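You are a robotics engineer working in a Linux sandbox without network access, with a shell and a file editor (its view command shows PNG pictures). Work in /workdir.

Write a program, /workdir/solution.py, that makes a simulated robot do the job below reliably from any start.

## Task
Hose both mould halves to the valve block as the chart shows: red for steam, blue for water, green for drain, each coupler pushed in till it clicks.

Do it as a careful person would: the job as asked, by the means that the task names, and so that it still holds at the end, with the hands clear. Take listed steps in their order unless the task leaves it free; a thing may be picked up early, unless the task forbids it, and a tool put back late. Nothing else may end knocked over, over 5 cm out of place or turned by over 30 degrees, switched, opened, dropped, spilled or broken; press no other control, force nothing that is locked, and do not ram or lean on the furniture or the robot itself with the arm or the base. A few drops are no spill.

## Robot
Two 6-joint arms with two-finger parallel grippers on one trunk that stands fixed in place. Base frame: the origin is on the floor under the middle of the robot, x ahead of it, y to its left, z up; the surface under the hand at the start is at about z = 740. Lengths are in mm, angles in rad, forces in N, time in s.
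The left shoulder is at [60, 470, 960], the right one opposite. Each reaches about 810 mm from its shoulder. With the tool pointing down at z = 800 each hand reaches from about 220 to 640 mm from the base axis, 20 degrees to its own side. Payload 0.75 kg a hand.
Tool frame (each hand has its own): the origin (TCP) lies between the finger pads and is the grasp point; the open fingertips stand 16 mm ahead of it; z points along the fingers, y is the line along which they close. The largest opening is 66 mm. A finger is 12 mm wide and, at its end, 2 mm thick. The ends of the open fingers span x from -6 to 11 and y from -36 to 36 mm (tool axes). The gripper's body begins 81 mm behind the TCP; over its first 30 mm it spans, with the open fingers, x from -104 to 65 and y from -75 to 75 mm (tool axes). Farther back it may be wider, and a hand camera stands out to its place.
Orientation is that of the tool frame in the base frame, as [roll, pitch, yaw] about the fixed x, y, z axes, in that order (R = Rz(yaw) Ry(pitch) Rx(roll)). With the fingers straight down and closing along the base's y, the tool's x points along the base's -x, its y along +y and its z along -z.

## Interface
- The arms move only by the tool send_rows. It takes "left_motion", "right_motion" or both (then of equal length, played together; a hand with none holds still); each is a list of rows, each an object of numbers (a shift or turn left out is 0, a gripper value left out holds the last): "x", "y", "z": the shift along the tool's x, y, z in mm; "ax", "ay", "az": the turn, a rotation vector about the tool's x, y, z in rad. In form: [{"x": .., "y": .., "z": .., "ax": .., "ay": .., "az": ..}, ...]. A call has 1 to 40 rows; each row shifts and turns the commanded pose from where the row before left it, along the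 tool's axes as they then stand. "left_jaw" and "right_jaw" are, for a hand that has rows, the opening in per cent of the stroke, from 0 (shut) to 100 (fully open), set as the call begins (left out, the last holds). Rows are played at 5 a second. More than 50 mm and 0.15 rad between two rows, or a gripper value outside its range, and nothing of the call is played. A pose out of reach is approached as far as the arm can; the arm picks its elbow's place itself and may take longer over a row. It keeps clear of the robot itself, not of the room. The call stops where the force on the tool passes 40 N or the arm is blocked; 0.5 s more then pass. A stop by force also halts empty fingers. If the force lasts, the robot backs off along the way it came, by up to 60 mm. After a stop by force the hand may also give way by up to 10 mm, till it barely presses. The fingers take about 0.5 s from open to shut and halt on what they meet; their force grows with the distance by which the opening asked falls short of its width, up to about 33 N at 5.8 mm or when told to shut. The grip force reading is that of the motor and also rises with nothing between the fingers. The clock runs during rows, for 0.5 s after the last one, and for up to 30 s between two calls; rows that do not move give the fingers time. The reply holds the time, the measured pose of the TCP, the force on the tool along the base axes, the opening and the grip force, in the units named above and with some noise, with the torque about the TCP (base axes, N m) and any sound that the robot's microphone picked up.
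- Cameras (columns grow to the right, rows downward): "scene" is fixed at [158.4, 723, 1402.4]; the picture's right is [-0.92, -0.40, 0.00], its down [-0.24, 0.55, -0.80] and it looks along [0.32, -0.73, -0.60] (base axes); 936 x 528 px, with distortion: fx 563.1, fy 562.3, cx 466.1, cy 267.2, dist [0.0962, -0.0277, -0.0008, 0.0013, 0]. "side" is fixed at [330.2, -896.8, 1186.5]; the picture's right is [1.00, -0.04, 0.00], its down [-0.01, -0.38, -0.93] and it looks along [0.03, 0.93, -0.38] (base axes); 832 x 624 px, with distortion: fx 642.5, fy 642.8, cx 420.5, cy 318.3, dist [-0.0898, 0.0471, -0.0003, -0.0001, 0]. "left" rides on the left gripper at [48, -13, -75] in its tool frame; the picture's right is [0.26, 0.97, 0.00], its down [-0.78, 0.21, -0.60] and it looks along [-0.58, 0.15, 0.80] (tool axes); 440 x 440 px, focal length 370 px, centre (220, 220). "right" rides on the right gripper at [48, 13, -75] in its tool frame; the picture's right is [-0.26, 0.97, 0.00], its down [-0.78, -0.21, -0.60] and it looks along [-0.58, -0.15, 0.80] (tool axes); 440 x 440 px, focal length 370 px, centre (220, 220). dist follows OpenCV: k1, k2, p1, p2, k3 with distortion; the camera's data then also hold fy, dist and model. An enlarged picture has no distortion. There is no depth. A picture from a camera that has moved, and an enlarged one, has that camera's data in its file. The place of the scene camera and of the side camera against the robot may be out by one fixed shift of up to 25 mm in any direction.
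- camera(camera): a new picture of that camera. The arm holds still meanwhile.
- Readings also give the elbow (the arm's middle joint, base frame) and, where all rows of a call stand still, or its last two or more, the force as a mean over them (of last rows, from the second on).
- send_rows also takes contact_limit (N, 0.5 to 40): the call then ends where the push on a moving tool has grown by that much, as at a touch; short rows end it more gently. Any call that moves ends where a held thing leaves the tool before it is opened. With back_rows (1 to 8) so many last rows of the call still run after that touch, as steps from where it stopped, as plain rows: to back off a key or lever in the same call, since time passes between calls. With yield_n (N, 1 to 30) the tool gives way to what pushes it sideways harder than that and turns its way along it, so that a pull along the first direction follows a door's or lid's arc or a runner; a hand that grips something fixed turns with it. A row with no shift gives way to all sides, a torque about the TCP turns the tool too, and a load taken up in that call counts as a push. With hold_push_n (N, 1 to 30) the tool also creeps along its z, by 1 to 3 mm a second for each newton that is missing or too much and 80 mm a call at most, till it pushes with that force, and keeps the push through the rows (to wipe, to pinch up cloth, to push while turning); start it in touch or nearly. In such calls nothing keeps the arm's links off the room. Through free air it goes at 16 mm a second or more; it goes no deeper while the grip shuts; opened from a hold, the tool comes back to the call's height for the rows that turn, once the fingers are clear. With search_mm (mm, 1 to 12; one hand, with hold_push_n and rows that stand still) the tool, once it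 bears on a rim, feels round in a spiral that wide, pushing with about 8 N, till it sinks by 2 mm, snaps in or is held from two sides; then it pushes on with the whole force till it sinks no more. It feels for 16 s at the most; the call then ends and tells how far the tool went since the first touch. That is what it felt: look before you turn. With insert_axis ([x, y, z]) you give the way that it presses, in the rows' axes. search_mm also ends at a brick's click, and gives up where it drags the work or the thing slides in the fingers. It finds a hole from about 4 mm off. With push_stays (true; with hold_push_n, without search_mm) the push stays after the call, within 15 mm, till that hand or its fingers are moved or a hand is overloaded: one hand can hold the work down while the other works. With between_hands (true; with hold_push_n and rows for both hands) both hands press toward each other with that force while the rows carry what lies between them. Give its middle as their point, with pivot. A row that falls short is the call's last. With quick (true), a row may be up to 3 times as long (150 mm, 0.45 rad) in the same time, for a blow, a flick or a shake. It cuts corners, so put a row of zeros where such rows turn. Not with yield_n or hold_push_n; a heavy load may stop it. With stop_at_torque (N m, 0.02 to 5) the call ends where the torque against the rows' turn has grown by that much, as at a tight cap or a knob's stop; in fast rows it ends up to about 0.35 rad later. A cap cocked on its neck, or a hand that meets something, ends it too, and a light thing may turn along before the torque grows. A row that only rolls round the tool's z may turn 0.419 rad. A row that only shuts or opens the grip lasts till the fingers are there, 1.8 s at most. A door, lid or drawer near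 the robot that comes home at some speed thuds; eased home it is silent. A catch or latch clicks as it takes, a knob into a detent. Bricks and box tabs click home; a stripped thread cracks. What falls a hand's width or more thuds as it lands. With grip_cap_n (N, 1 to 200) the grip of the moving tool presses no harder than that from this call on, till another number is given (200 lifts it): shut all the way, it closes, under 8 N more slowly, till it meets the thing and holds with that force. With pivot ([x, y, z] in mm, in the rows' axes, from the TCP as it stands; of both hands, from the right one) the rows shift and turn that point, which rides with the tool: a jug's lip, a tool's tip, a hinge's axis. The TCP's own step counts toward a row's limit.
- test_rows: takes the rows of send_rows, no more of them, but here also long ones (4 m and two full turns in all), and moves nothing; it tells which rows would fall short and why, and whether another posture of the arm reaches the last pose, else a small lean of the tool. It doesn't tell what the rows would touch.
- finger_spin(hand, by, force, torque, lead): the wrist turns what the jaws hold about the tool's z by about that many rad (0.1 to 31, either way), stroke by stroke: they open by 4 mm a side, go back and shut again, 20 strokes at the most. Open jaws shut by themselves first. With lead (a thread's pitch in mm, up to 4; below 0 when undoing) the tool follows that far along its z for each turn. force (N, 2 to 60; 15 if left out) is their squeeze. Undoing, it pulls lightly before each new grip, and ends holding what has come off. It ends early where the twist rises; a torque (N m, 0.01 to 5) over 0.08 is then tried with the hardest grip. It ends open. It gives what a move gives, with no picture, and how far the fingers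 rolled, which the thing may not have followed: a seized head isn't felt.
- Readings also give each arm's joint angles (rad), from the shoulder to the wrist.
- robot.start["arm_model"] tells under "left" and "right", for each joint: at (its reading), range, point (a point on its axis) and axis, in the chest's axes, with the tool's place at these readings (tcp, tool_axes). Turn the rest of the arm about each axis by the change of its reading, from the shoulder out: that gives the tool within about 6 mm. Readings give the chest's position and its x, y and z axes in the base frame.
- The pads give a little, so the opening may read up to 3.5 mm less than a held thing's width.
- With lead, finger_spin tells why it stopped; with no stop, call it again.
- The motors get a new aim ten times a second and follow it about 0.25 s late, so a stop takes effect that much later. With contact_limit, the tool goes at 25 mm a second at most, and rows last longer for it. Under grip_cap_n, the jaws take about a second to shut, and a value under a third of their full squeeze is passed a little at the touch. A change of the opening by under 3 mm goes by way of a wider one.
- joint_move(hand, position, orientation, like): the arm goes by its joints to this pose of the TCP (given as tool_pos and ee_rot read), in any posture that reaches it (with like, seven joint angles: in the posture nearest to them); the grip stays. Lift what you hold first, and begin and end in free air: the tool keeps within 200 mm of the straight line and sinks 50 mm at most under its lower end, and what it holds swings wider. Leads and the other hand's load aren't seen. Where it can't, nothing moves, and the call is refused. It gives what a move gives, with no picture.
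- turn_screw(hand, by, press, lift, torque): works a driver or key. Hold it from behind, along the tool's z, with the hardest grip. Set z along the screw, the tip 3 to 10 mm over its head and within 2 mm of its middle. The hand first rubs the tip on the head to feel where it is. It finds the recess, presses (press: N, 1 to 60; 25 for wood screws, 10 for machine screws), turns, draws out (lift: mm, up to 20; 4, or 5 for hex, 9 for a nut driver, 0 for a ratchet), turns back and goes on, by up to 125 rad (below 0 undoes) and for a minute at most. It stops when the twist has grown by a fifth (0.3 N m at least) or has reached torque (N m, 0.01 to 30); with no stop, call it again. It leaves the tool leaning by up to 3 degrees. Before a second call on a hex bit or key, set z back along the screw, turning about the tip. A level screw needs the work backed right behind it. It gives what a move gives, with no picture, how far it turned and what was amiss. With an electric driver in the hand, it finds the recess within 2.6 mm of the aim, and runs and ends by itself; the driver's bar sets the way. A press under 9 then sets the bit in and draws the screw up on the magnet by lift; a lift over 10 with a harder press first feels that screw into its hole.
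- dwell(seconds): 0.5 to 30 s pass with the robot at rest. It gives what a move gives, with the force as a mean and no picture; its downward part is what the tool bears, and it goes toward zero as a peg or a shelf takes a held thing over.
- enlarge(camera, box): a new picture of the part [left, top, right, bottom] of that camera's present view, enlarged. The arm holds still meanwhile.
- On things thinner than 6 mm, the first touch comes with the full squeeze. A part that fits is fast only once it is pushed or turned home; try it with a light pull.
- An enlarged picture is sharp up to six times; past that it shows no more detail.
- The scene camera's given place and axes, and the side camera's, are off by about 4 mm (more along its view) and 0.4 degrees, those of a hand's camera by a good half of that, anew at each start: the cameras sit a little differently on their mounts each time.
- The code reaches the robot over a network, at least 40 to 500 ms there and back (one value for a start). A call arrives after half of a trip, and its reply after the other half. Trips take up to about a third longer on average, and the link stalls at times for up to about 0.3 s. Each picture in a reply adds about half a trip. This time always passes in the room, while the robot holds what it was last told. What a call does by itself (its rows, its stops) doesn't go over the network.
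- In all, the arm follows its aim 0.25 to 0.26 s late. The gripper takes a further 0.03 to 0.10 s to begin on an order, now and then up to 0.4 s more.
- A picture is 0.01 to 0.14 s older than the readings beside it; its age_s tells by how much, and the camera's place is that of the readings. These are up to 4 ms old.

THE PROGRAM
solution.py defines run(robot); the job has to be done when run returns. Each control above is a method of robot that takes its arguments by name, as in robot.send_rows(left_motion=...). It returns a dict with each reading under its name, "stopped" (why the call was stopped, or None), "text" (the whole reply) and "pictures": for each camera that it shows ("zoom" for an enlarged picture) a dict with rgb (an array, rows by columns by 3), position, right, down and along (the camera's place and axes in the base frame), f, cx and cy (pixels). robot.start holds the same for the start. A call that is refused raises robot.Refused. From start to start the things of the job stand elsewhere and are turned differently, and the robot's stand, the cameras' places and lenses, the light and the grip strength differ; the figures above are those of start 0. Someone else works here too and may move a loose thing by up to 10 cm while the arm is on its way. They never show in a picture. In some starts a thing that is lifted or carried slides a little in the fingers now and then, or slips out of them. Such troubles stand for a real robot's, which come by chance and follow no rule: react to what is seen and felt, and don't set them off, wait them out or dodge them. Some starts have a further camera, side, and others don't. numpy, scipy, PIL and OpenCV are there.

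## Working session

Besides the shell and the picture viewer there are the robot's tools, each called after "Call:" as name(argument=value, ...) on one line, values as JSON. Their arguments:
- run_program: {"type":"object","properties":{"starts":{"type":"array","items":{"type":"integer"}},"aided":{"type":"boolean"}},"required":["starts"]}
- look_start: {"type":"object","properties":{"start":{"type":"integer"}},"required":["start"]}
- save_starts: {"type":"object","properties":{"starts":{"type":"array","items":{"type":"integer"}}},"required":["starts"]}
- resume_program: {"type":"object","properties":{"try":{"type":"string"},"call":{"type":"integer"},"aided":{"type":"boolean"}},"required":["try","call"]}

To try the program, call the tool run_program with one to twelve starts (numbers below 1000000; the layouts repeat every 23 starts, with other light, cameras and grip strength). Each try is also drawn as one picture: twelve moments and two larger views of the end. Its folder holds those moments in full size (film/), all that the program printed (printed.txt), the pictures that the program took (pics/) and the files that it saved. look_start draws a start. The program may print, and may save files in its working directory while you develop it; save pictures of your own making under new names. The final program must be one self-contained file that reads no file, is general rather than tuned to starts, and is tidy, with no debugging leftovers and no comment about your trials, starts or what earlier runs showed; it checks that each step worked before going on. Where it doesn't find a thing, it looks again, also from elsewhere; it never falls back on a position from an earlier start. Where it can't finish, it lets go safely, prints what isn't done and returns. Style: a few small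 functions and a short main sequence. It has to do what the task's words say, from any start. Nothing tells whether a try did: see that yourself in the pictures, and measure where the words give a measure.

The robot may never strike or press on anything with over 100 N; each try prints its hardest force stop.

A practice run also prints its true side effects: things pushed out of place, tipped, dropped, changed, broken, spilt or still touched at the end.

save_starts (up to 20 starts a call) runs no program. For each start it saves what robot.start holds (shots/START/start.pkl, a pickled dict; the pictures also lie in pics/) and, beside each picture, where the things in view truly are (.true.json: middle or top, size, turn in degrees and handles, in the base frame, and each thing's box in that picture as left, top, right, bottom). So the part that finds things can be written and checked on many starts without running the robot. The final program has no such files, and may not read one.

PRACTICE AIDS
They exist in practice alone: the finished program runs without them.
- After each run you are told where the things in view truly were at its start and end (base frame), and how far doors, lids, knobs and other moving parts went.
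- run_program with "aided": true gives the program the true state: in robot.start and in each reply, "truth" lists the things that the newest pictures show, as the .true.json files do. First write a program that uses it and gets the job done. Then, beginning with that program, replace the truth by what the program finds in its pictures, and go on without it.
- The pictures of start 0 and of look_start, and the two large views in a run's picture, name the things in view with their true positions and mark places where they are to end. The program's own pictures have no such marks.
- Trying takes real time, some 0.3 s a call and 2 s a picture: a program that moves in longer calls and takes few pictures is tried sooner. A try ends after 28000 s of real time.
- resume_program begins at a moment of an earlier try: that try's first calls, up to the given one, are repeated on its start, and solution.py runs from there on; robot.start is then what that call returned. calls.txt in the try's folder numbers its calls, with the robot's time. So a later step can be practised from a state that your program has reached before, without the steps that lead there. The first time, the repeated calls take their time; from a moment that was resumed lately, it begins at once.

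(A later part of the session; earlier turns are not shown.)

```bash
cd /workdir && cat src/c_skills.py
```

```text
# ---------------------------------------------------------------- looking

class Hose:
    """A hose, the ports it has still to go to (from left to right) and where its free couplers are expected."""

    def __init__(self, ports, spot):
        self.colour, self.ports, self.open = PORT_COLOUR[ports[0]], ports, list(ports)
        self.name = '%s hose %s' % (COLOUR_NAMES[self.colour], 'AB'[ports[0] // 6])
        self.spot, self.failures = spot, 0
        innermost = 5 in ports or 6 in ports
        self.picks = int(innermost)      # tries at a coupler before the hose is laid out
        self.layings = 0                 # how often in a row it was laid out
        self.untouched = True

    @property
    def loose(self):
        return len(self.open) == 2

    @property
    def anchor(self):
        """The port of a half plugged hose."""
        return sum(self.ports) - self.open[0]


def move_both(arms, poses):
    rows = [arm.rows_to(arm.joints_for(T), 48.) for arm, T in zip(arms, poses)]
    count = min(40, max(map(len, rows)) + 1)
    motions = {arm.side + '_motion': (own + STILL * count)[:count] for arm, own in zip(arms, rows)}
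    reply = arms[0].robot.send_rows(**motions)
    for arm in arms:
        arm.note(reply)
        if reply['stopped'] or 'out of reach' in reply['text']:
            arm.reset_aim()


def travel(arm, T, after=0):
    """Move the open hand through free air; a hose that hangs on it and holds it back is tipped off."""
    for yaw in (0, 1.2, -1.2):
        with suppress(Trouble):
            return arm.move(T, jaw=66, after=after)
        x, y, z = arm.hand[:3, 3]
        tipped = pose([x - 20, y, max(z, TABLE + 110)], hand_axes(direction(yaw), .9))
        log('TIP OFF')  #D
        with suppress(Trouble):
            arm.move(tipped, step=20, jaw=30, after=2, touching=True)
            arm.move(shifted(tipped, [-40, 0, 110]), step=20, touching=True)
    raise Trouble('the hand is held back')


def park(arms):
    for arm in arms:
        if not arm.parked:
            travel(arm, pose([300, 440 * arm.sign, 1000], hand_axes(direction(0))))
            arm.parked = True


def make_room(row, arm):
    park(other for other in row.arms if other is not arm)


def look_at(row, arm, point, orientations, distance):
    """A picture of the point, with the first orientation of the hand that is well within reach."""
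    ahead = mapped(arm.mount, distance * unit(np.array([0, -.22, 1])))
    poses = (pose(point - axes @ ahead, axes) for axes in orientations)
    make_room(row, arm)
    travel(arm, min(poses, key=lambda T: strain(row, arm, T, 10)), after=1)
    return arm.look()


def survey(row):
    """Pictures from above along the whole bench, then of the ports from near and askew."""
    arms, views = row.arms, []

    def look_from(*stations):
        move_both(arms, [pose(p, hand_axes(direction(yaw), pitch, roll)) for p, yaw, pitch, roll in stations])
        for arm in arms:
            views.append(arm.look())
            row.add(views[-1])

    for x, pitch in ((320, 0), (370, .25), (260, 0)):
        for y in (100, 280, 460):
            look_from(([x, y, 1000], 0, pitch, 0), ([x, y - 520, 1000], 0, pitch, 0))
        row.layout = None
        seen = row.refit()
        log('first seen', len(seen))  #D
        if len(seen) >= 8:
            break
    else:
        raise Trouble('the ports are not to be seen')
    for ports, yaw, pitch, roll in (((1, 10), .55, .15, 0), ((4, 10), -.5, .3, 0), ((1, 7), 0, .4, .3)):
        stations = []
        for arm, port in zip(arms, ports):
            heading = row.layout[2] + yaw * arm.sign
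            stations.append((row.places[port] - 135 * direction(heading) + 85 * UP, heading, pitch, -roll * arm.sign))
        look_from(*stations)
    seen = row.refit()
    log('survey', sorted(seen), row.layout, *[np.r_[np.degrees(a.errors[:6]), a.errors[6:9]] for a in arms])  #D
    for view in views:
        view.place()
    return views


def free_couplers(row, view, level=AXIS_Z):
    for port in row.plugged:
        view.paint(row.places[port] - np.outer((5, 28), row.axes[port]), 12, UNSEEN)
    return [part for part in find_couplers(view, level) if row.intrusion(part.at[None]) < 5]


def laid_flat(view, part):
    """From afar the height is unsure, so the coupler is taken to lie on the table."""
    middle, tip = view.on_level(view.pixel(np.array([part.at, part.at + TIP * part.axis])), AXIS_Z)
    return part._replace(at=middle, axis=unit(tip - middle))


def find_hoses(row, views):
    """Of the two hoses of each colour, the left one goes to mould A."""
    parts = [laid_flat(view, part) for view in views for part in free_couplers(row, view) if part.quality > .4]
    hoses = []
    for ports in HOSE_ORDER:
        side = np.sign(PORT_ALONG[ports[0]])
        places = np.array([part.at for part in parts if part.colour == PORT_COLOUR[ports[0]]]).reshape(-1, 3)
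        out = side * row.local(places)[:, 1]
        if len(out) and (np.ptp(out) > 150 or out.max() > 0):
            spot = places[out > out.max() - 100].mean(0)
        else:
            spot = row.place(-100, 280 * side)
        hoses.append(Hose(ports, spot))
        log('hose', ports, spot)  #D
    return hoses


def overview(row, point, yaw):
    """A picture with the point just clear of the fingertips, as nearly from above as the reach allows."""
    arm = row.arms[int(point[1] < 0)]
    axes = (hand_axes(direction(.6 * bearing(point - arm.shoulder) + yaw), pitch) for pitch in np.arange(0, .6, .1))
    return look_at(row, arm, point, axes, 300)


# Where to look for a hose at first: shift ahead, shift to the left, turn of the hand.
NEARBY = ((0, 0, 0), (-30, 40, -.7), (-30, -40, .7), (-130, 0, 0))


def search_places(row, hose):
    for ahead, left, yaw in NEARBY:
        yield hose.spot + [ahead, left, 0], yaw
    places = [row.place(*place) for place in grid((-90, -230), range(-480, 481, 160))]
    for place in sorted(places, key=lambda place: norm(place - hose.spot)):
        if hose.loose or norm(place - row.places[hose.anchor]) < 480:
            yield place, CHANCE.uniform(-.3, .3)


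def belongs(row, hoses, hose, part):
    """Whether a free coupler can be this hose's rather than that of the other hose of its colour."""
    rival = min((norm(other.spot - part.at) for other in hoses
                 if other is not hose and other.colour == hose.colour and other.open), default=np.inf)
    clear = 120 if hose.loose else max(120, 200 - 20 * hose.failures)
    return (part.colour == hose.colour and rival > min(clear, norm(hose.spot - part.at))
            and (hose.loose or norm(row.places[hose.anchor] - part.at) < 490))


def look_for(row, hoses, hose):
    """The hose's free couplers, each with the clutter round it."""
    found = []
    for count, (point, yaw) in enumerate(search_places(row, hose)):
        view = overview(row, point, yaw)
        parts = [laid_flat(view, part) for part in free_couplers(row, view)]
        keep(view, 'over', parts)  #D
        found += [(part, clutter(view, part, grasp_pose(part, .35, 0), 18))
                  for part in parts if belongs(row, hoses, hose, part)]
        found.sort(key=lambda pair: -pair[0].quality)
        found = [(part, mess) for k, (part, mess) in enumerate(found)
                 if all(norm(part.at - better.at) > 17 for better, _ in found[:k])]
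        if sum(part.quality > .4 for part, _ in found) >= len(hose.open) or found and count >= 2:
            found.sort(key=lambda pair: (pair[0].quality <= .4, norm(pair[0].at - hose.spot)))
            return found[:len(hose.open)]
    raise Trouble('no free coupler is to be seen')


# ---------------------------------------------------------------- planning

GRIP_ALONG = 4.                      # where the fingers take a coupler
JAW = 26.
HAND_CORNERS = np.vstack([grid((-104, -20, 65), (-70, 0, 70), [-81]), grid((-12, 12), (-28, 28), [-30]),
                          grid((-6, 6), (-14, 14), [14])])

Job = namedtuple('Job', 'cost arm part port pitch rolls direct')


def grasp_pose(part, pitch, roll, along=GRIP_ALONG):
    axes = hand_axes(part.axis, pitch, roll)
    T = pose(part.at + along * part.axis - 7 * axes[:, 2], axes)
    lowest = min((T @ [x, y, 16, 1])[2] for x in (-6, 6) for y in (-10, 10))
    return backed(T, max(0, TABLE + .5 - lowest) / -axes[2, 2])


def offer_pose(held, place, axis, roll, gap):
    """The hand's pose that has the coupler on this axis, its tip `gap` short of the place."""
    left = unit(np.array([0, 1., 0]) - held.axis[1] * held.axis)
    coupler_axes = np.array([held.axis, left, np.cross(held.axis, left)])
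    axes = turn(roll * axis) @ np.column_stack([axis, *across(axis)]) @ coupler_axes
    return pose(place - gap * axis - axes @ (held.at + TIP * held.axis), axes)


def strain(row, arm, T, margin=0):
    """By how much a pose is out of reach or runs the hand into the work or the robot's own stand."""
    crowding = 260 - .9 * max(0, T[2, 3] - 830) - backed(T, 120)[0, 3]
    stretch = norm(arm.to_wrist(T)) - REACH
    return max(0, stretch + margin) + max(0, crowding + margin) + row.intrusion(mapped(T, HAND_CORNERS))


def offer_roll(row, arm, held, port, slack=0):
    """The least roll with which the arm can push the coupler home, or None."""
    for roll in (0, .15, -.15, .3, -.3, .45, -.45, .55, -.55):
        if strain(row, arm, offer_pose(held, row.places[port], row.axes[port], roll, -NIPPLE)) <= slack:
            return roll


def choose_ports(row, hose, found):
    """Coupler, port and cost. Left goes to left, and a hose is pulled rather than pushed along."""
    if len(found) == 2:
        left = across(unit(found[0][0].axis + found[1][0].axis + .1 * row.axes[0]))[0]
        found = sorted(found, key=lambda pair: -pair[0].at @ left)
        return [(part, port, 3 * mess + side * (part.at - row.places[port])[1] / 100)
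                for (part, mess), port, side in zip(found, hose.open, (1, -1))]
    part = found[0][0]
    return [(part, min(hose.open, key=lambda port: norm(row.places[port] - part.at)), 0)]


def plan(row, choices):
    """The easiest way to take one of the couplers, if possible so that it can go straight to its port."""
    jobs = []
    for part, port, cost in choices:
        for arm in row.arms:
            for pitch in (.35, .45, .25, .55, .15, 0, -.2, -.4):
                strains = {roll: strain(row, arm, grasp_pose(part, pitch, roll)) for roll in (0, .15, -.15, .3, -.3)}
                least = min(strains.values())
                rolls = [roll for roll in strains if strains[roll] == least]
                held = Part(part.colour, np.array([0, 0, 7.]), part.axis @ hand_axes(part.axis, pitch), 0)
                offer = offer_roll(row, arm, held, port) if pitch > 0 else None
                bend = min(arm.bend(grasp_pose(part, pitch, 0)),
                           arm.bend(offer_pose(held, row.places[port], row.axes[port], 0, 0)))
                effort = (2 * abs(pitch - .35) + 2 * abs(rolls[0]) + least / 2 + (4 if offer is None else abs(offer))
                          + 6 * max(0, .25 - bend) + abs(row.places[port][1] - arm.shoulder[1]) / 1000)
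                jobs.append(Job(cost + effort, arm, part, port, pitch, rolls, offer is not None and least < 10))
    job = min(jobs, key=lambda job: job.cost)
    log('PLAN', job.arm.side, job.port, job.part, job.pitch, job.rolls, job.direct, job.cost)  #D
    return job


# ---------------------------------------------------------------- picking

def in_hand(arm, part):
    T = arm.hand
    return part._replace(at=(part.at - T[:3, 3]) @ T[:3, :3], axis=part.axis @ T[:3, :3])


def in_room(arm, held):
    T = arm.hand
    return held._replace(at=mapped(T, held.at), axis=T[:3, :3] @ held.axis)


def look_closely(row, arm, part):
    view = arm.look()
    parts = [p for p in free_couplers(row, view, part.at[2]) if p.colour == part.colour and norm(p.at - part.at) < 45]
    seen = min(parts, key=lambda p: norm(p.at - part.at) - 30 * p.quality, default=None)
    log('close', part, seen)  #D
    keep(view, 'close', [seen])  #D
    return view, seen


def hover(row, job):
    """Go above the coupler and look; plan anew while it lies otherwise than was thought."""
    for _ in range(3):
        T = grasp_pose(job.part, job.pitch, job.rolls[0])
        if strain(row, job.arm, T) > 20:
            raise Trouble('the coupler is out of reach')
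        make_room(row, job.arm)
        T = backed(T, 70)
        way = [shifted(T, 50 * UP), T] if norm((T - job.arm.hand)[:2, 3]) > 120 else [T]
        job.arm.move(*way, jaw=66, after=1)
        view, seen = look_closely(row, job.arm, job.part)
        if seen is None:
            break
        if norm(seen.at - job.part.at) < 15 and seen.axis @ job.part.axis > .95:
            return job._replace(part=seen), view
        job = plan(row, [(seen, job.port, 0)])
    raise Trouble('the coupler is not where it was')


def way_in(view, job, whim):
    """Roll and place of the grip, and a spot nearby where shut fingers can go down between the other hoses."""
    part = job.part
    roll, along = min(grid(job.rolls, (GRIP_ALONG, -2, 8)), key=lambda option: (
        clutter(view, part, grasp_pose(part, job.pitch, *option), 18)
        + .3 * abs(option[0]) + .01 * abs(option[1] - GRIP_ALONG) + whim()))
    T = backed(grasp_pose(part, job.pitch, roll, along), 22)
    entry = min(grid((0, -8, 8, -16, 16), np.arange(-32, 33, 4)) @ np.array([part.axis, across(part.axis)[0]]),
                key=lambda shift: clutter(view, part, shifted(T, shift), 8) + norm(shift) / 400 + whim() / 2)
    log('way in', roll, along, entry, clutter(view, part, grasp_pose(part, job.pitch, roll, along), 18), clutter(view, part, T, 8), clutter(view, part, shifted(T, entry), 8))  #D
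    return roll, along, entry


def part_hoses(arm, above, entry):
    """Go down between the other hoses with shut fingers and push them off the coupler."""
    arm.move(backed(shifted(above, entry), 30), jaw=2, after=1)
    arm.move(backed(shifted(above, entry), 10))
    arm.move(shifted(above, entry))
    if entry.any():
        arm.move(above)
    arm.grip(JAW)


def lower(arm, T):
    """Lower the open fingers to a grip, working them off other hoses; returns how far they stay short."""
    for jaw, by in ((JAW, 0), (21, 4), (JAW + 4, 8)):
        arm.move(backed(T, -by), step=8, jaw=jaw, after=1, touching=True)
        short = (T - arm.hand)[:3, 3] @ T[:3, 2]
        if short < 2.5 or arm.force[2] > 18:
            break
    if by and short < 1 or arm.force[2] > 18:
        arm.move(backed(T, max(0, short - 1)), touching=True)
    return short


def take(row, job, view, whim):
    """Bring the fingers down on both sides of the coupler and shut them."""
    arm, part = job.arm, job.part
    roll, along, entry = way_in(view, job, whim)
    part_hoses(arm, backed(grasp_pose(part, job.pitch, roll, along), 22), entry)
    seen = look_closely(row, arm, part)[1]
    if seen and norm(seen.at - part.at) > 20:
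< truncated lines 334-389 >
...the fingers')


def carry(row, arm, goal):
    """Over the other hoses and clear of the face."""
    high = [shifted(T, (TABLE + 110 - T[2, 3]) * UP + min(0, -70 - row.local(T[:3, 3])[0]) * row.axes[0])
            for T in (arm.hand, goal)]
    arm.pull(*high, goal, step=35)


def put_down(row, arm, hose, left, farthest):
    """Lay the coupler down facing the ports, on the way to this place along the row."""
    here = in_room(arm, arm.held).at * [1, 1, 0] + AXIS_Z * UP
    way = row.place(-100, left) - here
    for length in np.linspace(min(farthest, norm(way)), 0, 12):
        hose.spot = here + length * unit(way)
        T = offer_pose(arm.held, hose.spot + 12 * UP, row.axes[0], 0, -TIP)
        if strain(row, arm, T) == 0:
            break
    log('PUT DOWN', hose.spot)  #D
    if farthest > 60:
        carry(row, arm, T)
    else:
        arm.move(shifted(T, 20 * UP), T, step=20, touching=True)


def let_go(arm, jaw=30):
    """Open and rise; if something holds the hand back, try again to one side."""
    arm.held = None
    for aside in ([0, 0, 0], [-40, 0, 0], [0, 40, 0], [0, -80, 0]):
        T = backed(shifted(arm.hand, aside), 35)
        try:
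            return arm.move(T, shifted(T, max(20, TABLE + 150 - T[2, 3]) * UP), jaw=jaw, before=2)
        except Trouble:
            jaw = 66


# ---------------------------------------------------------------- laying a hose out

LEANS = sorted(grid(np.linspace(-.5, .5, 7), np.linspace(-.5, .5, 7), [0]), key=norm)

# A way to take a hose: the hand's pose, the hose round it as traced from `eye`, and its length up to the coupler.
Grip = namedtuple('Grip', 'cost arm pose path eye length')
NO_GRIP = Grip(np.inf, None, None, None, None, 0)


def crossed(parts):
    """Whether the legs of a hose cross just behind its couplers."""
    gap = parts[-1].at - parts[0].at
    return norm(gap) < 70 and gap @ (parts[-1].axis - parts[0].axis) > .4 * norm(gap)


def laying_place(row, hose):
    """Where along the row to lay a hose: beyond the plugged ones, as far as its own plugged end allows."""
    left = row.outside(hose.ports[0])
    if hose.loose:
        return left
    whim = CHANCE.uniform(-1, 1) * min(70, 15 * hose.failures)
    return np.clip(left, PORT_ALONG[hose.anchor] - 215, PORT_ALONG[hose.anchor] + 215) + whim


def within_reach(row, arm, left):
    return np.clip(left, *row.local(arm.shoulder)[1] + np.array([-470, 470]))


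def hose_grips(row, view, hose, part, wanted):
    """The ways in which the hose behind this coupler might be taken."""
    path, left = trace(view, part), laying_place(row, hose)
    keep(view, 'hose', [part], path)  #D
    detour = {arm: min(.7, abs(left - within_reach(row, arm, left)) / 100) for arm in row.arms}
    covered = ~np.isin(view.colours(view.pixel(path)), (part.colour, PLAIN, UNSEEN))
    along, aside = grid(np.arange(-8, 9, 2), np.arange(-18, 19, 2)).T
    for k in range(3, len(path) - 2):
        axis = unit(path[k - 2] - path[k + 2])
        seen = view.colours(view.pixel(path[k] + np.outer(along, axis) + np.outer(aside, across(axis)[0])))
        mess = (seen != part.colour)[abs(aside) < 3].mean() + (seen != PLAIN)[abs(aside) > 7].mean()
        cost = (abs(k * PACE - wanted) / 100 + .4 * hose.loose * abs(axis @ unit(hose.spot - path[k]))
                + 5 * mess + 1.5 * covered[max(0, k - 6):k + 7].any() + 3 * row.cramped(path[k]))
        for way, pitch, roll in grid((1, -1) if hose.loose else (1,), (0, .25, -.25, .5, -.5), (0, .25, -.25)):
            T = backed(grasp_pose(Part(part.colour, path[k], way * axis, 0), pitch, roll, 0), 1)
            for arm in row.arms:
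                twist = abs(arm.twist(T))
                effort = .5 * abs(pitch) + 1.5 * abs(roll) + .05 * twist + 3 * max(0, twist - 2.8) + detour[arm]
                yield Grip(cost + effort + strain(row, arm, T, 3) / 5, arm, T, path[k - 2:k + 3], view.eye, k * PACE)


def choose_hose_grip(row, hose, parts):
    """A loose hose is taken in the middle of its bend, a half plugged one behind its free coupler."""
    wanted = HOSE_LENGTH / 2 if hose.loose else 50 + CHANCE.uniform(0, min(100, 20 * hose.failures))
    axis = unit(sum(part.axis for part in parts) + .01 * row.axes[0])
    point = hose.spot - .65 * wanted * axis
    arm = row.arms[int(point[1] < 0)]
    forward = axis * np.sign(axis @ (point - arm.shoulder))
    view = look_at(row, arm, point, (hand_axes(forward, pitch) for pitch in np.arange(-.4, .6, .1)), 340)
    for port in row.plugged:           # no trace is to stray onto a plugged hose of the same colour
        if PORT_COLOUR[port] == hose.colour:
            view.paint(trace(view, row.coupler(port))[:14 if port in hose.ports else 24], 7, BRASS)
    grips = [grip for part in parts for grip in hose_grips(row, view, hose, part, wanted)]
    _g = min(grips, key=lambda grip: grip.cost, default=Grip(np.inf, arm, np.eye(4), 0, 0, 0)); log('HOSE GRIP', _g.arm.side, _g.cost, _g.pose[:3, 3], _g.pose[:3, 2], float(_g.length))  #D
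    return min(grips, key=lambda grip: grip.cost + CHANCE.uniform(0, .05 * hose.failures), default=NO_GRIP)


def sight_hose(hose, grip):
    """The grip's pose set right by two near pictures, as the hose may hang in the air over others."""
    arm, T, path = grip.arm, grip.pose, grip.path
    sight, lefts = grip.eye - path[2], across(unit(path[2:] - path[:-2]))[0]
    height, error = grid(np.arange(0, 65, 2), np.arange(-8, 9)).T
    shifts = np.outer(height, sight / sight[2]) + np.outer(error, lefts[1])
    aside = np.arange(-8.75, 9, .5)
    bands = shifts[:, None, None] + path[1:-1, None] + aside[:, None] * lefts[:, None]
    match = -(height + 3 * abs(error)) / 2000
    for side in (22, -22):
        arm.move(shifted(backed(T, 85), side * T[:3, 1]), jaw=JAW, after=1)
        view = arm.look()
        match += ((view.colours(view.pixel(bands)) == hose.colour) == (abs(aside) < 5)).mean((1, 2)) / 2
        _views = locals().get('_views', []) + [view]  #D
    best = match.argmax()
    log('sight hose', height[best], error[best], match[best])  #D
    for view in _views: keep(view, 'sight', [], bands[best][:, [8, 27]].reshape(-1, 3))  #D
    if match[best] < .7:
        raise Trouble('the hose is not where it was')
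    return shifted(T, shifts[best] - min(height[best], 6) * UP)


def take_hose(arm, hose, T):
    arm.move(backed(T, 60), backed(T, 42))
    arm.move(backed(T, 25))
    lower(arm, T)
    arm.grip(0)
    view = arm.look()
    seen = view.colours(view.pixel(mapped(arm.hand, grid((-18, -14, -10, 10, 14, 18), (-2, 0, 2), (8, 11)))))
    log('hose colour', (seen == hose.colour).mean(), np.isin(seen, list(COLOUR_NAMES)).mean())  #D
    keep(view, 'gripped', [], mapped(arm.hand, grid((-18, -10, 10, 18), (-2, 2), (8, 11))))  #D
    if not 2.5 < arm.width < 12 or (seen == hose.colour).sum() < np.isin(seen, list(COLOUR_NAMES)).sum() / 3:
        raise Trouble('the fingers did not close on the hose')


def swing(row, hose, grip, point, yaw):
    """Take the held hose to a point, as far as a plugged end allows and leaning as the reach asks."""
    if not hose.loose:
        anchor = row.coupler(hose.anchor).at - TAIL * row.axes[hose.anchor]
        point = anchor + unit(point - anchor) * min(norm(point - anchor), .85 * (HOSE_LENGTH - grip.length))
    point, arm = np.maximum(point, [215, -np.inf, 0]), grip.arm
    poses = (pose(point, turn(lean) @ hand_axes(direction(yaw))) for lean in LEANS)
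    arm.pull(min(poses, key=lambda T: strain(row, arm, T, 8)), step=25)
    if arm.width < 2:
        raise Trouble('the hose slipped out of the fingers')


def lay_out(row, hose, grip):
    """Lift the hose clear of the others and lay it down where it is free; returns whether it then lies ready.

    The legs of a loose hose are set down side by side, and only then does the hand turn as it first was to them.
    """
    make_room(row, grip.arm)
    arm, start, wanted = grip.arm, sight_hose(hose, grip), laying_place(row, hose)
    left = within_reach(row, arm, wanted)
    near = min(grip.length, HOSE_LENGTH - grip.length)
    hang = HOSE_LENGTH - near if hose.loose else near
    yaw = bearing(-start[:3, 0])
    askew = np.clip(wrapped(yaw - bearing(hose.spot - start[:3, 3])), -2.2, 2.2) * hose.loose
    square = np.sign(askew) * np.pi / 2
    foot, top, reach = start[:3, 3] - (0 if hose.loose else 25) * row.axes[0], hang + 90, TAIL + .9 * near
    log('askew', askew)  #D
    try:
        take_hose(arm, hose, start)
        hose.spot = (hose.spot + foot) / 2 * [1, 1, 0] + AXIS_Z * UP
        for height in np.linspace(20, top + TABLE + 18 - foot[2], 4):
            swing(row, hose, grip, foot + height * UP, yaw)
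        snap(arm)  #D
        hose.spot = row.place(-85, left)
        swing(row, hose, grip, row.place(-120, left) + top * UP, row.layout[2] + square)
        for angle, heading in ((1.2, square), (.8, square), (.4, (square + askew) / 2), (0, askew)):
            below = row.place(-85 - reach * np.cos(angle), left)
            swing(row, hose, grip, below + (22 + reach * np.sin(angle)) * UP, row.layout[2] + heading)
        snap(arm)  #D
    except Trouble:
        if arm.width > 2 and arm.hand[2, 3] > TABLE + 80:
            arm.move(shifted(arm.hand, (TABLE + 80 - arm.hand[2, 3]) * UP), step=25, touching=True)
        raise
    finally:
        let_go(arm)
    return hang < HOSE_LENGTH / 2 + 50 and (abs(left - wanted) < 60 or not hose.loose)


# ---------------------------------------------------------------- seating

def tip_offset(arm, place, axis):
    """The held coupler's tip against a port: depth, to the left, upward."""
    part = in_room(arm, arm.held)
    offset = np.array([axis, *across(axis)]) @ (part.at + TIP * part.axis - place)
    log('   tip', offset, 'angle', np.degrees(np.array(across(axis)) @ part.axis))  #D
    return offset


def sight_port(view, colour, place, axis):
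    disc = fit(view, disc_outline, Part(colour, place, axis, 0), .05, .002, .002, (4, 2, 1))
    log('port', disc.at - place, disc.quality)  #D
    return disc.at if disc.quality > .25 and norm(disc.at - place) < 5 else place


def press(arm, poses, force, point):
    """Go through these poses while the soft joints wind up to give the force at the point."""
    def windup(force):
        return arm.jacobian(arm.q).T @ np.r_[force, np.cross(point - poses[0][:3, 3], force)] / 1000 / STIFFNESS

    ahead = arm.sag + arm.way * arm.drag * np.sign(force[0]) + windup(force)
    sideways = windup(np.cross(UP, unit(force)))
    relief = (np.clip(ahead[0], -.122, .122) - ahead[0]) / sideways[0]    # the first joint must not wind up too far
    ahead += relief * sideways
    log('PUSH', force[0], relief)  #D
    text = arm.send([row for T in poses for row in arm.rows_to(arm.joints_for(T) + ahead, 30.)])[0]
    if norm(force) > 24 and norm(arm.force) < 12:
        log('GAVE UP')  #D
        arm.drop_aim()
    return text


def relax(arm):
    return arm.send(arm.rows_to(arm.q, 45.))[0]


def shove(arm, place, axis, roll, force):
    """Push the held coupler into its port, with a slight twist to and fro where the force is moderate."""
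    twists = .1 * np.sign(place[1] - arm.shoulder[1]) * np.array([0, 1, 1, 0] if 20 < force < 40 else [0])
    depth = max(tip_offset(arm, place, axis)[0], 8)
    poses = [offer_pose(arm.held, place, axis, roll + twist, -depth) for twist in twists]
    return press(arm, poses, force * axis, place)


def push_home(arm, place, axis, roll):
    """Push harder and harder till the latch clicks; without a click, a light pull decides."""
    heard = ''
    for force in (15, 22, 27, 32, 38, 44, 50):
        heard += shove(arm, place, axis, roll, force)
        depth = tip_offset(arm, place, axis)[0]
        if 'snap' in heard or depth < 4 or depth > 20 or -axis @ arm.force > 35:
            break
    if 'snap' in heard:
        shove(arm, place, axis, roll, 22)
    heard += relax(arm)
    if 'snap' in heard or depth < 4:
        return 'snap' in heard
    press(arm, [arm.hand], -10 * axis, place)
    relax(arm)
    find_held(arm, arm.look())
    return tip_offset(arm, place, axis)[0] > 13


def seat(row, arm, port):
    """Line the held coupler up with its port by sight and push it in."""
    place, axis = row.places[port], row.axes[port]

    def roll():
        best = offer_roll(row, arm, arm.held, port, 4)
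        if best is None:
            raise Trouble('the port is out of reach with this grip')
        return best

    carry(row, arm, offer_pose(arm.held, place, axis, roll(), 42))
    for nudge in ((0, 0), (0, 0), (0, 1.5), (1.5, -.8), (-1.5, -.8)):
        for gap in (30, 20):
            arm.pull(offer_pose(arm.held, place, axis, roll(), gap), after=int(gap == 20))
        view = arm.look()
        find_held(arm, view)
        aim, lean = sight_port(view, arm.held.colour, place, axis) + nudge @ np.array(across(axis)), roll()
        for gap in (13, 7, 3, 2, 1):
            arm.move(offer_pose(arm.held, aim, axis, lean, gap))
            if norm(tip_offset(arm, aim, axis)[1:]) < .6 and gap <= 3:
                break
        arm.move(offer_pose(arm.held, aim, axis, lean, -5), step=4, touching=True)
        if push_home(arm, aim, axis, lean):
            return
        log('NO CLICK')  #D
        arm.move(offer_pose(arm.held, aim, axis, lean, 12), step=8)
    raise Trouble('the coupler does not click in')


Seat = namedtuple('Seat', 'part out')                  # a plugged coupler and how far it is from home
LOOSE_SEAT = 2.5


def bare(view, place):
    """Whether the hole of the port at this place is to be seen."""
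    return any(norm(np.cross(unit(disc.at - view.eye), place - view.eye)) < 10 for disc in find_discs(view))


def standing_out(row, view, port):
    (colour, home, axis, _), place = row.coupler(port), row.places[port]
    along, aside = grid(np.arange(-4, 15), np.arange(-3, 4)).T
    at = home - np.outer(along, axis) + np.outer(aside, across(axis)[0])
    guess = likeliest(view, colour, at, np.tile(axis, (len(at), 1)))
    part = fit(view, coupler_outline, guess, .05, .01, .01, (3, 2, 1))
    out = (sight_port(view, colour, place, axis) - part.at) @ axis - (TIP - NIPPLE)
    log('CHECK', port, out, (home - part.at) @ axis, guess.quality, part)  #D
    return Seat(part, out if part.quality > .3 else 0)


def push_again(row, port, part):
    """Take hold of a coupler that stands out of its port and push it the rest of the way."""
    job = plan(row, [(part, port, 0)])
    arm, T = job.arm, grasp_pose(part, job.pitch, job.rolls[0], 0)
    make_room(row, arm)
    try:
        arm.move(shifted(backed(T, 70), 50 * UP), backed(T, 70), backed(T, 45), jaw=JAW + 4)
        arm.move(backed(T, 25))
        arm.move(T, step=8, touching=True)
        arm.grip(0)
        if 14.5 < arm.width < 20.5:
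            arm.held = in_hand(arm, part)
            for force in (22, 27):
                shove(arm, row.places[port], row.axes[port], job.rolls[0], force)
            relax(arm)
    finally:
        let_go(arm)
```

```bash
cd /workdir && sed -n 330,392p src/c_skills.py; cat src/d_main.py
```

```text
    roll, along, entry = way_in(view, job, whim)
    part_hoses(arm, backed(grasp_pose(part, job.pitch, roll, along), 22), entry)
    seen = look_closely(row, arm, part)[1]
    if seen and norm(seen.at - part.at) > 20:
        raise Trouble('the coupler was pushed aside')
    part = seen if seen and seen.quality > .3 else part
    T = grasp_pose(part, job.pitch, roll, along)
    if abs((T - arm.hand)[:3, 3] @ T[:3, 1]) > 4:
        arm.move(backed(T, 26))
    arm.move(backed(T, 13))
    short = lower(arm, T)
    if 5.5 < short < 14:               # a finger rests on another hose, so it pushes the coupler away from that
        aside = min(np.outer((17, -17), T[:3, 1]), key=lambda by: clutter(view, part, shifted(T, by), 7) + whim())
        log('ASIDE', aside, short)  #D
        arm.move(backed(T, short + 3), jaw=JAW, touching=True)
        arm.move(backed(shifted(T, 1.3 * aside), short + 3), step=8, touching=True)
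        T, part = shifted(T, aside), part._replace(at=part.at + aside)
        short = lower(arm, T)
    if short > 6:
        raise Trouble('something is in the way of the fingers')
    arm.grip(0)
    if not 14.5 < arm.width < 20.5:
        raise Trouble('the fingers closed on %.0f mm, which is no coupler' % arm.width)
    held = in_hand(arm, part)
    log('held', held)  #D
    arm.held = held._replace(at=held.at * [1, 0, 1], axis=unit(held.axis * [1, 0, 1]))


def draw_out(arm):
    """Draw the held coupler out from under other hoses and lift it."""
    clear = shifted(arm.hand, 6 * UP - 18 * in_room(arm, arm.held).axis)
    arm.move(clear, shifted(clear, 22 * UP), step=20, after=1)
    find_held(arm, arm.look())


def find_held(arm, view):
    """See how the coupler lies in the hand now, as it may slide or swing, and that no other hose is caught with it."""
    held = arm.held
    pivot = (PAD - held.at) @ held.axis
    swing, slide, sink = grid(np.arange(-.6, .61, .1), np.arange(-12, 13, 2), (-3, 0, 3)).T
    axes = Rotation.from_rotvec(swing[:, None] * [0, 1, 0]).apply(held.axis)
    at = held.at + pivot * held.axis + (slide - pivot)[:, None] * axes + sink[:, None] * UP
    T = arm.hand
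    guesses = in_room(arm, held), likeliest(view, held.colour, mapped(T, at), axes @ T[:3, :3].T)
    fits = (fit(view, coupler_outline, guess, 3, .15, .1, (3, 2, 1, .6)) for guess in guesses)
    part = max(fits, key=lambda p: p.quality)
    along, around = grid(np.arange(2, 19, 2), np.linspace(-.8, .8, 9)).T
    top = view.colours(view.pixel(surface(part.at, part.axis, view.eye, along, around, np.array([9.4]))[0]))
    covered = ~np.isin(top, (PLAIN, BRASS, held.colour))
    log('find held', in_hand(arm, part), 'was', held, 'covered', covered.mean(), guesses[1].quality)  #D
    keep(view, 'held', [part])  #D
    if covered.mean() > .15:
        raise Trouble('another hose is caught in the fingers')
    if part.quality < .25:
        raise Trouble('the coupler cannot be made out between the fingers')
    arm.held = in_hand(arm, part)
    along = (PAD - arm.held.at) @ arm.held.axis
    log('   grip', along, (arm.held.at + along * arm.held.axis)[2])  #D
    if not -11 < along < 13 or (arm.held.at + along * arm.held.axis)[2] > 15:
        raise Trouble('the coupler has slid in the fingers')


def carry(row, arm, goal):


# ---------------------------------------------------------------- the job

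def connect_end(row, hose, job, parts, whim):
    """Take a free coupler to its port, or to a place from where that can be done."""
    other = row.local(max((part.at for part in parts), key=lambda at: norm(at - job.part.at)))[1]
    job, view = hover(row, job)
    arm, left = job.arm, PORT_ALONG[job.port]
    try:
        take(row, job, view, whim)
        draw_out(arm)
        if job.direct:
            seat(row, arm, job.port)
            row.plugged.add(job.port)
            hose.open.remove(job.port)
            hose.spot, hose.failures, hose.picks = row.place(-120, np.clip(other, left - 320, left + 320)), 0, 2
            log('DONE', job.port)  #D
        else:
            put_down(row, arm, hose, left + 45 * np.sign(left), 500)
            hose.failures, hose.picks = hose.failures + 1, 2
    except Trouble:
        import sys; log('TROUBLE', sys.exc_info()[1])  #D
        hose.spot = (hose.spot + arm.hand[:3, 3]) / 2 * [1, 1, 0] + AXIS_Z * UP
        if arm.held:
            put_down(row, arm, hose, row.outside(job.port), 40)
        raise
    finally:
        let_go(arm)


def advance(row, hoses, hose):
    """The next step with this hose: lay it out if it lies badly, else connect an end."""
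    def whim():
        return CHANCE.uniform(0, .06 * hose.failures)

    untouched, hose.untouched = hose.untouched, False
    found = look_for(row, hoses, hose)
    parts = [part for part, _ in found]
    hose.spot = np.mean([part.at for part in parts], 0)
    job = plan(row, [(part, port, cost + 10 * whim()) for part, port, cost in choose_ports(row, hose, found)])
    ready = hose.picks > 0 and not crossed(parts) and not row.cramped(job.part.at + GRIP_ALONG * job.part.axis)
    log('STATE', hose.picks, job.direct, [mess for _, mess in found], row.local(job.part.at), ready, hose.layings)  #D
    if not ready and hose.layings < 3:
        grip = choose_hose_grip(row, hose, parts)
        if grip.cost > 1.2 and untouched:      # another hose lies over it and goes first
            hoses.sort(key=lambda other: other is hose)
            log('POSTPONED')  #D
            return
        if grip.cost < 3:
            hose.layings, hose.picks = hose.layings + 1, 0
            hose.picks = int(lay_out(row, hose, grip))
            return
    hose.layings, hose.picks = 0, hose.picks - 1
    connect_end(row, hose, job, parts, whim)


def inspect(row, hoses):
    """Look at the plugged ports again, note how far each coupler stands out and reopen the bare ones."""
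    row.seats = {}
    for group in np.arange(12).reshape(4, 3).tolist():
        point = row.places[group[1]] - 20 * row.axes[group[1]]
        arm = row.arms[int(point[1] < 0)]
        heading = direction(.5 * bearing(point - arm.shoulder))
        view = look_at(row, arm, point, (hand_axes(heading, pitch) for pitch in (.1, .3, .5)), 220)
        for port in sorted(row.plugged.intersection(group)):
            if not bare(view, row.places[port]):
                row.seats[port] = standing_out(row, view, port)
                continue
            log('BARE', port)  #D
            hose = next(hose for hose in hoses if port in hose.ports)
            row.plugged.remove(port)
            hose.open, hose.spot, hose.picks = sorted(hose.open + [port]), row.place(-60, PORT_ALONG[port]), 1
        keep(view, 'check', [row.seats[port].part for port in group if port in row.seats])  #D
    for arm in row.arms:
        arm.popped = False


def make_sure(row, hoses):
    """Push home the couplers that stand out, and look again."""
    inspect(row, hoses)
    for tolerance in (1.5, LOOSE_SEAT):
        proud = [port for port, seat in row.seats.items() if seat.out > tolerance]
        for port in proud:
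            log('AGAIN', port)  #D
            with suppress(Trouble):
                push_again(row, port, row.seats[port].part)
        if proud:
            inspect(row, hoses)


def connect_all(row):
    """Work through the hoses; one that keeps failing waits for the others and is given up in the end."""
    hoses = find_hoses(row, survey(row))
    for _ in range(90):
        hose = None
        try:
            if len(row.plugged) == 12 or any(arm.popped for arm in row.arms):
                make_sure(row, hoses)
            waiting = [hose for hose in hoses if hose.open and hose.failures < 16]
            if not waiting:
                return
            hose = min(waiting, key=lambda hose: hose.failures // 8)
            advance(row, hoses, hose)
        except (Trouble, ValueError) as trouble:
            log('FAILED', hose and hose.open, trouble)  #D
            if hose:
                hose.failures += 1
                print('%s: %s.' % (hose.name, trouble))


def report(row):
    for port in range(12):
        if port not in row.plugged:
            print('Not done: %s is not connected.' % port_name(port))
        elif port in row.seats and row.seats[port].out > LOOSE_SEAT:
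            print('Not done: %s is not fully home.' % port_name(port))


def run(robot):
    row = Row([Arm(robot, 'left'), Arm(robot, 'right')])
    try:
        connect_all(row)
    except (Trouble, robot.Refused) as trouble:
        print('Stopped early: %s.' % trouble)
    for arm in row.arms:
        with suppress(Trouble, robot.Refused):
            park([arm])
    report(row)
```

```bash
cd /workdir && sed -n 300,519p src/a_core.py; cat w/upright.py; python3 w/upright.py 2>&1 | tail -40
```

```text
    yaws = np.tile(np.arange(0, 2 * np.pi, np.pi / 12), len(spots))
    at = np.repeat(np.column_stack([spots, np.full(len(spots), level)]), 24, 0)
    scores, found = likeness(view, at, direction(yaws)), []
    nudges = grid(np.arange(-3, 4), np.arange(-3, 4), [0], np.arange(-.3, .31, .075))
    while len(scores) and scores.max() > .42:
        best, colour = np.unravel_index(scores.argmax(), scores.shape)
        guess = likeliest(view, colour + RED, at[best] + nudges[:, :3], direction(yaws[best] + nudges[:, 3]))
        part = fit(view, coupler_outline, guess, 10, .15)
        if part.quality < .5:
            part = fit(view, coupler_outline, guess, .03, .002, .02, (2, 1))
        score = max(guess.quality, likeness(view, part.at, part.axis)[colour])
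        view.__dict__.setdefault('notes', []).append((guess, scores.max(), part, score))  #D
        if score > max(.58, .9 - part.quality):
            found.append(part)
        scores[norm(at + 5 * direction(yaws) - guess.at - 5 * guess.axis) < 16] = 0
    return found


def trace(view, part):
    """The first two thirds of the hose behind a coupler, followed under other hoses too."""
    inside = cv2.distanceTransform(np.uint8(view.label == part.colour), cv2.DIST_L2, 3)
    start = view.on_level(view.pixel(part.at - TAIL * part.axis), HOSE_Z)
    paths = (start + np.outer((-4, 0, 4), across(part.axis)[0]))[:, None]
    yaws, scores = np.full(3, bearing(-part.axis)), np.zeros(3)
    for _ in range(int(.67 * HOSE_LENGTH / PACE)):
        parent, bend = np.repeat(np.arange(len(paths)), 9), np.tile(np.linspace(-.4, .4, 9), len(paths))
        yaws = yaws[parent] + bend
        ends = paths[parent, -1] + PACE * direction(yaws)
        pixels = view.pixel(ends)
        middle = np.minimum(ndimage.map_coordinates(inside, pixels.T[::-1], order=1) / 5, 1)
        scores = scores[parent] + middle - .7 * (view.colours(pixels) == PLAIN) - 3 * bend ** 2
        best = np.argsort(-scores)
        best = best[np.sort(np.unique((np.c_[ends, 14 * yaws][best] / 2).round(), axis=0, return_index=True)[1])[:300]]
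        paths, yaws, scores = np.concatenate([paths[parent], ends[:, None]], 1)[best], yaws[best], scores[best]
    lost = np.convolve(np.isin(view.colours(view.pixel(paths[0])), (PLAIN, UNSEEN)), np.ones(3))[2:] == 3
    return paths[0][:np.r_[lost, True].argmax()]


def clutter(view, part, T, half_width):
    """Share of the fingers' room in which other hoses or couplers show."""
    points = mapped(T, grid(np.linspace(-9, 13, 5), np.linspace(-half_width, half_width, 9), (16, 4, -8, -20)))
    seen = view.colours(view.pixel(points))
    own = abs(unit(np.cross(points - view.eye, part.axis)) @ (part.at - view.eye)) < 12
    return ((seen != PLAIN) & ~(own & np.isin(seen, (part.colour, BRASS)))).mean()


# ---------------------------------------------------------------- arms

class Arm:
    """One arm: `q` are its joint readings, `aim` what it was told, `errors` its calibration."""

    def __init__(self, robot, side):
        self.robot, self.side = robot, side
        self.sign = 1 if side == 'left' else -1
        model = robot.start['arm_model'][side]
        self.used = [j for j, (low, high) in enumerate(model['range']) if high > low]
        self.rest = np.array(model['at'])[self.used]
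        chest = np.array(robot.start['chest position']).round()
        points = np.array(model['point'])[self.used] + chest
        self.shoulder = points[1]
        self.screws = []
        for axis, point in zip(unit(np.array(model['axis'])[self.used]), points):
            spin = np.cross(np.eye(3), axis)
            self.screws.append(np.block([[spin, -spin @ point[:, None]], [np.zeros(4)]]))
        self.home = pose(model['tcp'] + chest, Rotation.from_matrix(np.transpose(model['tool_axes'])).as_matrix())
        self.errors = np.zeros(12)       # joint offsets, then shift and turn of the camera on its mount
        self.note(robot.start)
        self.aim = self.q
        picture = robot.start['pictures'][side]
        self.mount = np.linalg.inv(self.forward(self.q)) @ self.picture_pose(picture)
        near = picture['rgb'][:140].reshape(-1, 3).astype(float)
        self.white = np.median(near[near.sum(1) >= np.median(near.sum(1))], 0)
        self.way = np.zeros(6)           # which way each joint last went
        self.drag = np.full(6, .008)     # how far it trails its aim from friction
        self.sag = np.zeros(6)           # and from everything else
        self.held = None                 # the coupler in the fingers, in the hand's frame
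        self.parked = False
        self.popped = False              # whether a coupler was heard to leave its port

    @staticmethod
    def picture_pose(picture):
        axes = np.transpose([picture['right'], picture['down'], picture['along']])
        return pose(picture['position'], Rotation.from_matrix(axes).as_matrix())

    def forward(self, q):
        T = self.home
        for j in reversed(range(6)):
            angle, screw = (q - self.rest)[..., j, None, None], self.screws[j]
            T = (np.eye(4) + np.sin(angle) * screw + (1 - np.cos(angle)) * (screw @ screw)) @ T
        return T

    def jacobian(self, q):
        return difference(self.forward(q + 1e-5 * np.eye(6)), self.forward(q)).T / 1e-5

    def inverse(self, T, q):
        for _ in range(40):
            step = np.linalg.solve(self.jacobian(q), difference(T, self.forward(q)))
            q = q + step / max(1, abs(step).max() / .3)
            if abs(step).max() < 1e-5:
                break
        return q

    def to_wrist(self, T):
        return T[:3, 3] - WRIST * T[:3, 2] - self.shoulder

    def twist(self, T):
        """Roughly the last joint's angle."""
        return wrapped(bearing(-T[:3, 0]) - bearing(self.to_wrist(T)))

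    def bend(self, T):
        """Roughly the angle between forearm and hand; near zero the wrist is hard to steer."""
        out = self.to_wrist(T)
        slope = np.arcsin(unit(out)[2]) - np.arccos(min(1, norm(out) / (REACH + 15))) - .03
        return np.arccos(direction(bearing(out), slope) @ T[:3, 2])

    def joints_for(self, T):
        """The readings at which the hand truly has this pose, or comes nearest to it."""
        out = self.to_wrist(T)
        T = shifted(T, unit(out) * min(0, REACH + 12 - norm(out)))
        q = self.inverse(T, np.r_[-bearing(out), self.rest[1:5], self.twist(T)]) - self.errors[:6]
        q[5] = np.clip(wrapped(q[5]), -3, 3)
        return q

    @property
    def hand(self):
        return self.forward(self.q + self.errors[:6])

    def camera_pose(self, q, errors=None):
        errors = self.errors if errors is None else errors
        return self.forward(q + errors[:6]) @ self.mount @ pose(errors[6:9], turn(errors[9:]))

    def note(self, reply):
        self.read = [reply[self.side + key] for key in ('_tool_pos', '_ee_rot', '_joint angles')]
        position, angles, joints = self.read
        read = pose(position, Rotation.from_euler('xyz', angles).as_matrix())
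        self.q = self.inverse(read, np.array(joints)[self.used])
        self.width, self.force = reply[self.side + '_width'], np.array(reply[self.side + '_force'])

    def look(self):
        picture = self.robot.camera(camera=self.side)['pictures'][self.side]
        self.q = self.inverse(self.picture_pose(picture) @ np.linalg.inv(self.mount), self.q)
        return View(self, picture)

    def rows_to(self, goal, step):
        """Rows that turn all joints evenly to these angles, which become the aim."""
        def steps(count):
            path = self.forward(np.linspace(self.aim, goal, count + 1))
            return difference(np.linalg.inv(path[:-1]) @ path[1:], np.eye(4))

        fine = 30 * steps(30)
        rows = steps(int(max(norm(fine[:, :3]).max() / step, norm(fine[:, 3:]).max() / .14)) + 1)
        self.aim = goal
        return [dict(zip(('x', 'y', 'z', 'ax', 'ay', 'az'), row.tolist())) for row in rows]

    def send(self, rows, jaw=None):
        """Plays the rows; returns the reply's text, and why they were not played out, if so."""
        options = {} if jaw is None else {self.side + '_jaw': min(100., jaw / .66)}
        self.parked = False
        for first in range(0, len(rows), 40):
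            try:
                reply = self.robot.send_rows(**{self.side + '_motion': rows[first:first + 40]}, **options)
            except self.robot.Refused:
                self.reset_aim()
                raise Trouble('a move was refused') from None
            self.note(reply)
            log_reply(self, reply)  #D
            self.popped |= 'pop' in reply['text']
            stop = reply['stopped'] or 'out of reach' in reply['text'] and 'out of reach'
            if stop:
                break
        if reply['stopped']:
            self.drop_aim()
        elif stop:
            self.reset_aim()
        return reply['text'], stop

    def drop_aim(self):
        """The robot has given up its aim and holds the pose that it has."""
        log('RESYNC')  #D
        self.aim, self.sag = self.q, np.zeros(6)

    def reset_aim(self):
        """The robot's aim is not known, so it is told outright to hold the pose that it has."""
        position, angles, joints = self.read
        self.drop_aim()
        with suppress(self.robot.Refused):
            self.note(self.robot.joint_move(hand=self.side, position=position, orientation=angles, like=joints))
            log('RESET', (1e3 * (self.aim - self.q)).round())  #D

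    def move(self, *poses, step=45., jaw=None, before=0, after=0, touching=False):
        """Through these poses, aiming ahead by as much as the joints trail; returns how far the hand is short."""
        rows, goal, way = STILL * before, self.q, self.way
        for T in poses:
            start, goal = goal, self.joints_for(T)
            self.way = np.where(abs(goal - start) > .001, np.sign(goal - start), self.way)
            rows += self.rows_to(goal + self.sag + self.way * self.drag, step)
        _, stop = self.send(rows + STILL * after, jaw)
        log_move(self, poses[-1], start, goal, way)  #D
        if self.held and self.width < 12:
            self.held = None
            raise Trouble('the coupler slipped out of the fingers')
        if stop:
            raise Trouble('a move was stopped')
        if norm((self.forward(self.aim) - self.forward(self.q))[:3, 3]) > 48 and norm(self.force) < 12:
            self.drop_aim()
        elif not touching and abs(self.aim - self.q)[[1, 2, 4]].max() > .085:
            self.reset_aim()
        elif not touching:
            reversed_ = (self.way == -way) * (abs(goal - start) > .03)
            self.drag = np.clip(self.drag + .1 * (goal - self.q) * self.way * reversed_, .002, .02)
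            self.sag = np.clip(self.aim - self.q - self.way * self.drag, -.045, .045)
        return norm((self.forward(goal) - self.forward(self.q))[:3, 3])

    def pull(self, *poses, **options):
        """Move what is held, but do not force a hose that holds the hand back."""
        if self.move(*poses, **options) > 20 or norm(self.force) > 22.5 or self.force[2] < -16:
            raise Trouble('the hose is caught')

    def grip(self, jaw):
        self.send(STILL * 2, jaw)
import glob,re,numpy as np
rows=[]
for f in sorted(glob.glob('runs/0[23]*/log.txt')):
    L=open(f).read().split('\n'); port=None; side='?'; held=None; cur=None
    for l in L:
        m=re.match(r'PLAN (\w+) (\d+)',l)
        if m: port=int(m[2]); side=m[1]; cur=None
        m=re.match(r'find held <\w \[(.*?)\] \[(.*?)\]',l)
        if m: held=(np.array(m[1].split(),float),np.array(m[2].split(','),float))
        if l.startswith('port [') and held is not None:
            cur=dict(run=f[5:-8],port=port,side=side,at=held[0],ax=held[1],stops=0,push=0,snap=False,depth=0); rows.append(cur)
        if cur is None: continue
        if l.startswith('PUSH') and not l.startswith('PUSH -'): cur['push']+=1
        if 'passed its limit' in l and cur['push']: cur['stops']+=1
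        if 'snap' in l: cur['snap']=True
        m=re.match(r'   tip \[\s*(\S+)',l)
        if m and cur['push']: cur['depth']=max(cur['depth'],float(m[1]))
        if l.startswith(('DONE','NO CLICK','TROUBLE')): cur['end']=l[:30]; cur=None
print(len(rows))
for r in sorted(rows,key=lambda r:r['ax'][2]):
    if r['ax'][2]<.17 or r['stops']:
        # distance from the TCP to the face when home, along the coupler
        gap=(r['at']+20.5*r['ax'])@r['ax']
        print(r['run'],r['side'][0],'port',r['port'],'pitch %.2f gap %.1f'%(r['ax'][2],gap),'push',r['push'],'stops',r['stops'],'snap',r['snap'],'depth %.1f'%r['depth'],r.get('end'))
022_start168 r port 11 pitch -0.01 gap 15.3 push 0 stops 0 snap False depth 0.0 None
022_start168 r port 11 pitch -0.01 gap 15.3 push 0 stops 0 snap False depth 0.0 None
022_start168 r port 11 pitch -0.01 gap 15.3 push 0 stops 0 snap False depth 0.0 None
022_start168 r port 11 pitch -0.01 gap 15.3 push 0 stops 0 snap False depth 0.0 None
022_start168 r port 11 pitch -0.01 gap 15.3 push 0 stops 0 snap False depth 0.0 None
022_start168 r port 11 pitch -0.01 gap 15.3 push 0 stops 0 snap False depth 0.0 None
022_start168 l port 1 pitch 0.03 gap 15.7 push 4 stops 0 snap False depth 13.3 DONE 1
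022_start175 l port 1 pitch 0.04 gap 15.4 push 3 stops 0 snap True depth 14.9 DONE 1
030_start319 l port 2 pitch 0.04 gap 16.0 push 6 stops 3 snap True depth 13.3 DONE 2
022_start167 r port 7 pitch 0.08 gap 20.3 push 7 stops 4 snap False depth 15.3 NO CLICK
026_start214 l port 2 pitch 0.08 gap 22.7 push 4 stops 0 snap False depth 26.4 NO CLICK
026_start168 l port 2 pitch 0.10 gap 16.9 push 4 stops 0 snap True depth 16.6 DONE 2
021_start160 r port 9 pitch 0.12 gap 18.1 push 3 stops 0 snap True depth 14.9 DONE 9
022_start168 r port 11 pitch 0.13 gap 25.2 push 3 stops 0 snap True depth 15.2 DONE 11
027_start248 l port 5 pitch 0.13 gap 17.5 push 3 stops 0 snap True depth 16.7 DONE 5
022_start173 l port 2 pitch 0.14 gap 18.6 push 3 stops 0 snap True depth 15.6 DONE 2
026_start214 l port 5 pitch 0.14 gap 14.5 push 3 stops 0 snap True depth 16.3 DONE 5
027_start232 r port 7 pitch 0.14 gap 18.4 push 3 stops 0 snap True depth 15.7 DONE 7
030_start340 l port 5 pitch 0.14 gap 18.2 push 4 stops 0 snap True depth 19.4 DONE 5
030_start340 l port 1 pitch 0.14 gap 20.4 push 4 stops 0 snap True depth 16.4 DONE 1
022_start175 l port 0 pitch 0.15 gap 17.0 push 4 stops 0 snap True depth 15.4 DONE 0
022_start175 l port 0 pitch 0.15 gap 17.0 push 0 stops 0 snap False depth 0.0 None
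022_start175 l port 0 pitch 0.15 gap 17.0 push 0 stops 0 snap False depth 0.0 None
022_start175 l port 0 pitch 0.15 gap 17.0 push 0 stops 0 snap False depth 0.0 None
022_start175 l port 0 pitch 0.15 gap 17.0 push 0 stops 0 snap False depth 0.0 None
022_start175 l port 0 pitch 0.15 gap 17.0 push 0 stops 0 snap False depth 0.0 None
022_start175 l port 0 pitch 0.15 gap 17.0 push 0 stops 0 snap False depth 0.0 None
022_start175 l port 0 pitch 0.15 gap 17.0 push 0 stops 0 snap False depth 0.0 None
022_start175 l port 0 pitch 0.15 gap 17.0 push 0 stops 0 snap False depth 0.0 None
022_start175 l port 0 pitch 0.15 gap 17.0 push 0 stops 0 snap False depth 0.0 None
022_start175 l port 0 pitch 0.15 gap 17.0 push 0 stops 0 snap False depth 0.0 None
022_start175 l port 0 pitch 0.15 gap 17.0 push 0 stops 0 snap False depth 0.0 None
022_start175 l port 0 pitch 0.15 gap 17.0 push 0 stops 0 snap False depth 0.0 None
026_start207 l port 2 pitch 0.15 gap 17.9 push 3 stops 0 snap True depth 16.3 DONE 2
020_start121 r port 7 pitch 0.16 gap 18.5 push 3 stops 0 snap True depth 16.7 DONE 7
026_start173 r port 9 pitch 0.17 gap 18.8 push 4 stops 1 snap True depth 20.8 DONE 9
020_start122 l port 7 pitch 0.27 gap 19.1 push 5 stops 1 snap True depth 12.4 DONE 7
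022_start167 r port 6 pitch 0.35 gap 17.2 push 4 stops 1 snap True depth 24.0 DONE 6
021_start145 l port 0 pitch 0.37 gap 30.0 push 7 stops 1 snap True depth 17.1 DONE 0
021_start145 l port 0 pitch 0.40 gap 28.8 push 1 stops 1 snap False depth 0.0 NO CLICK
```

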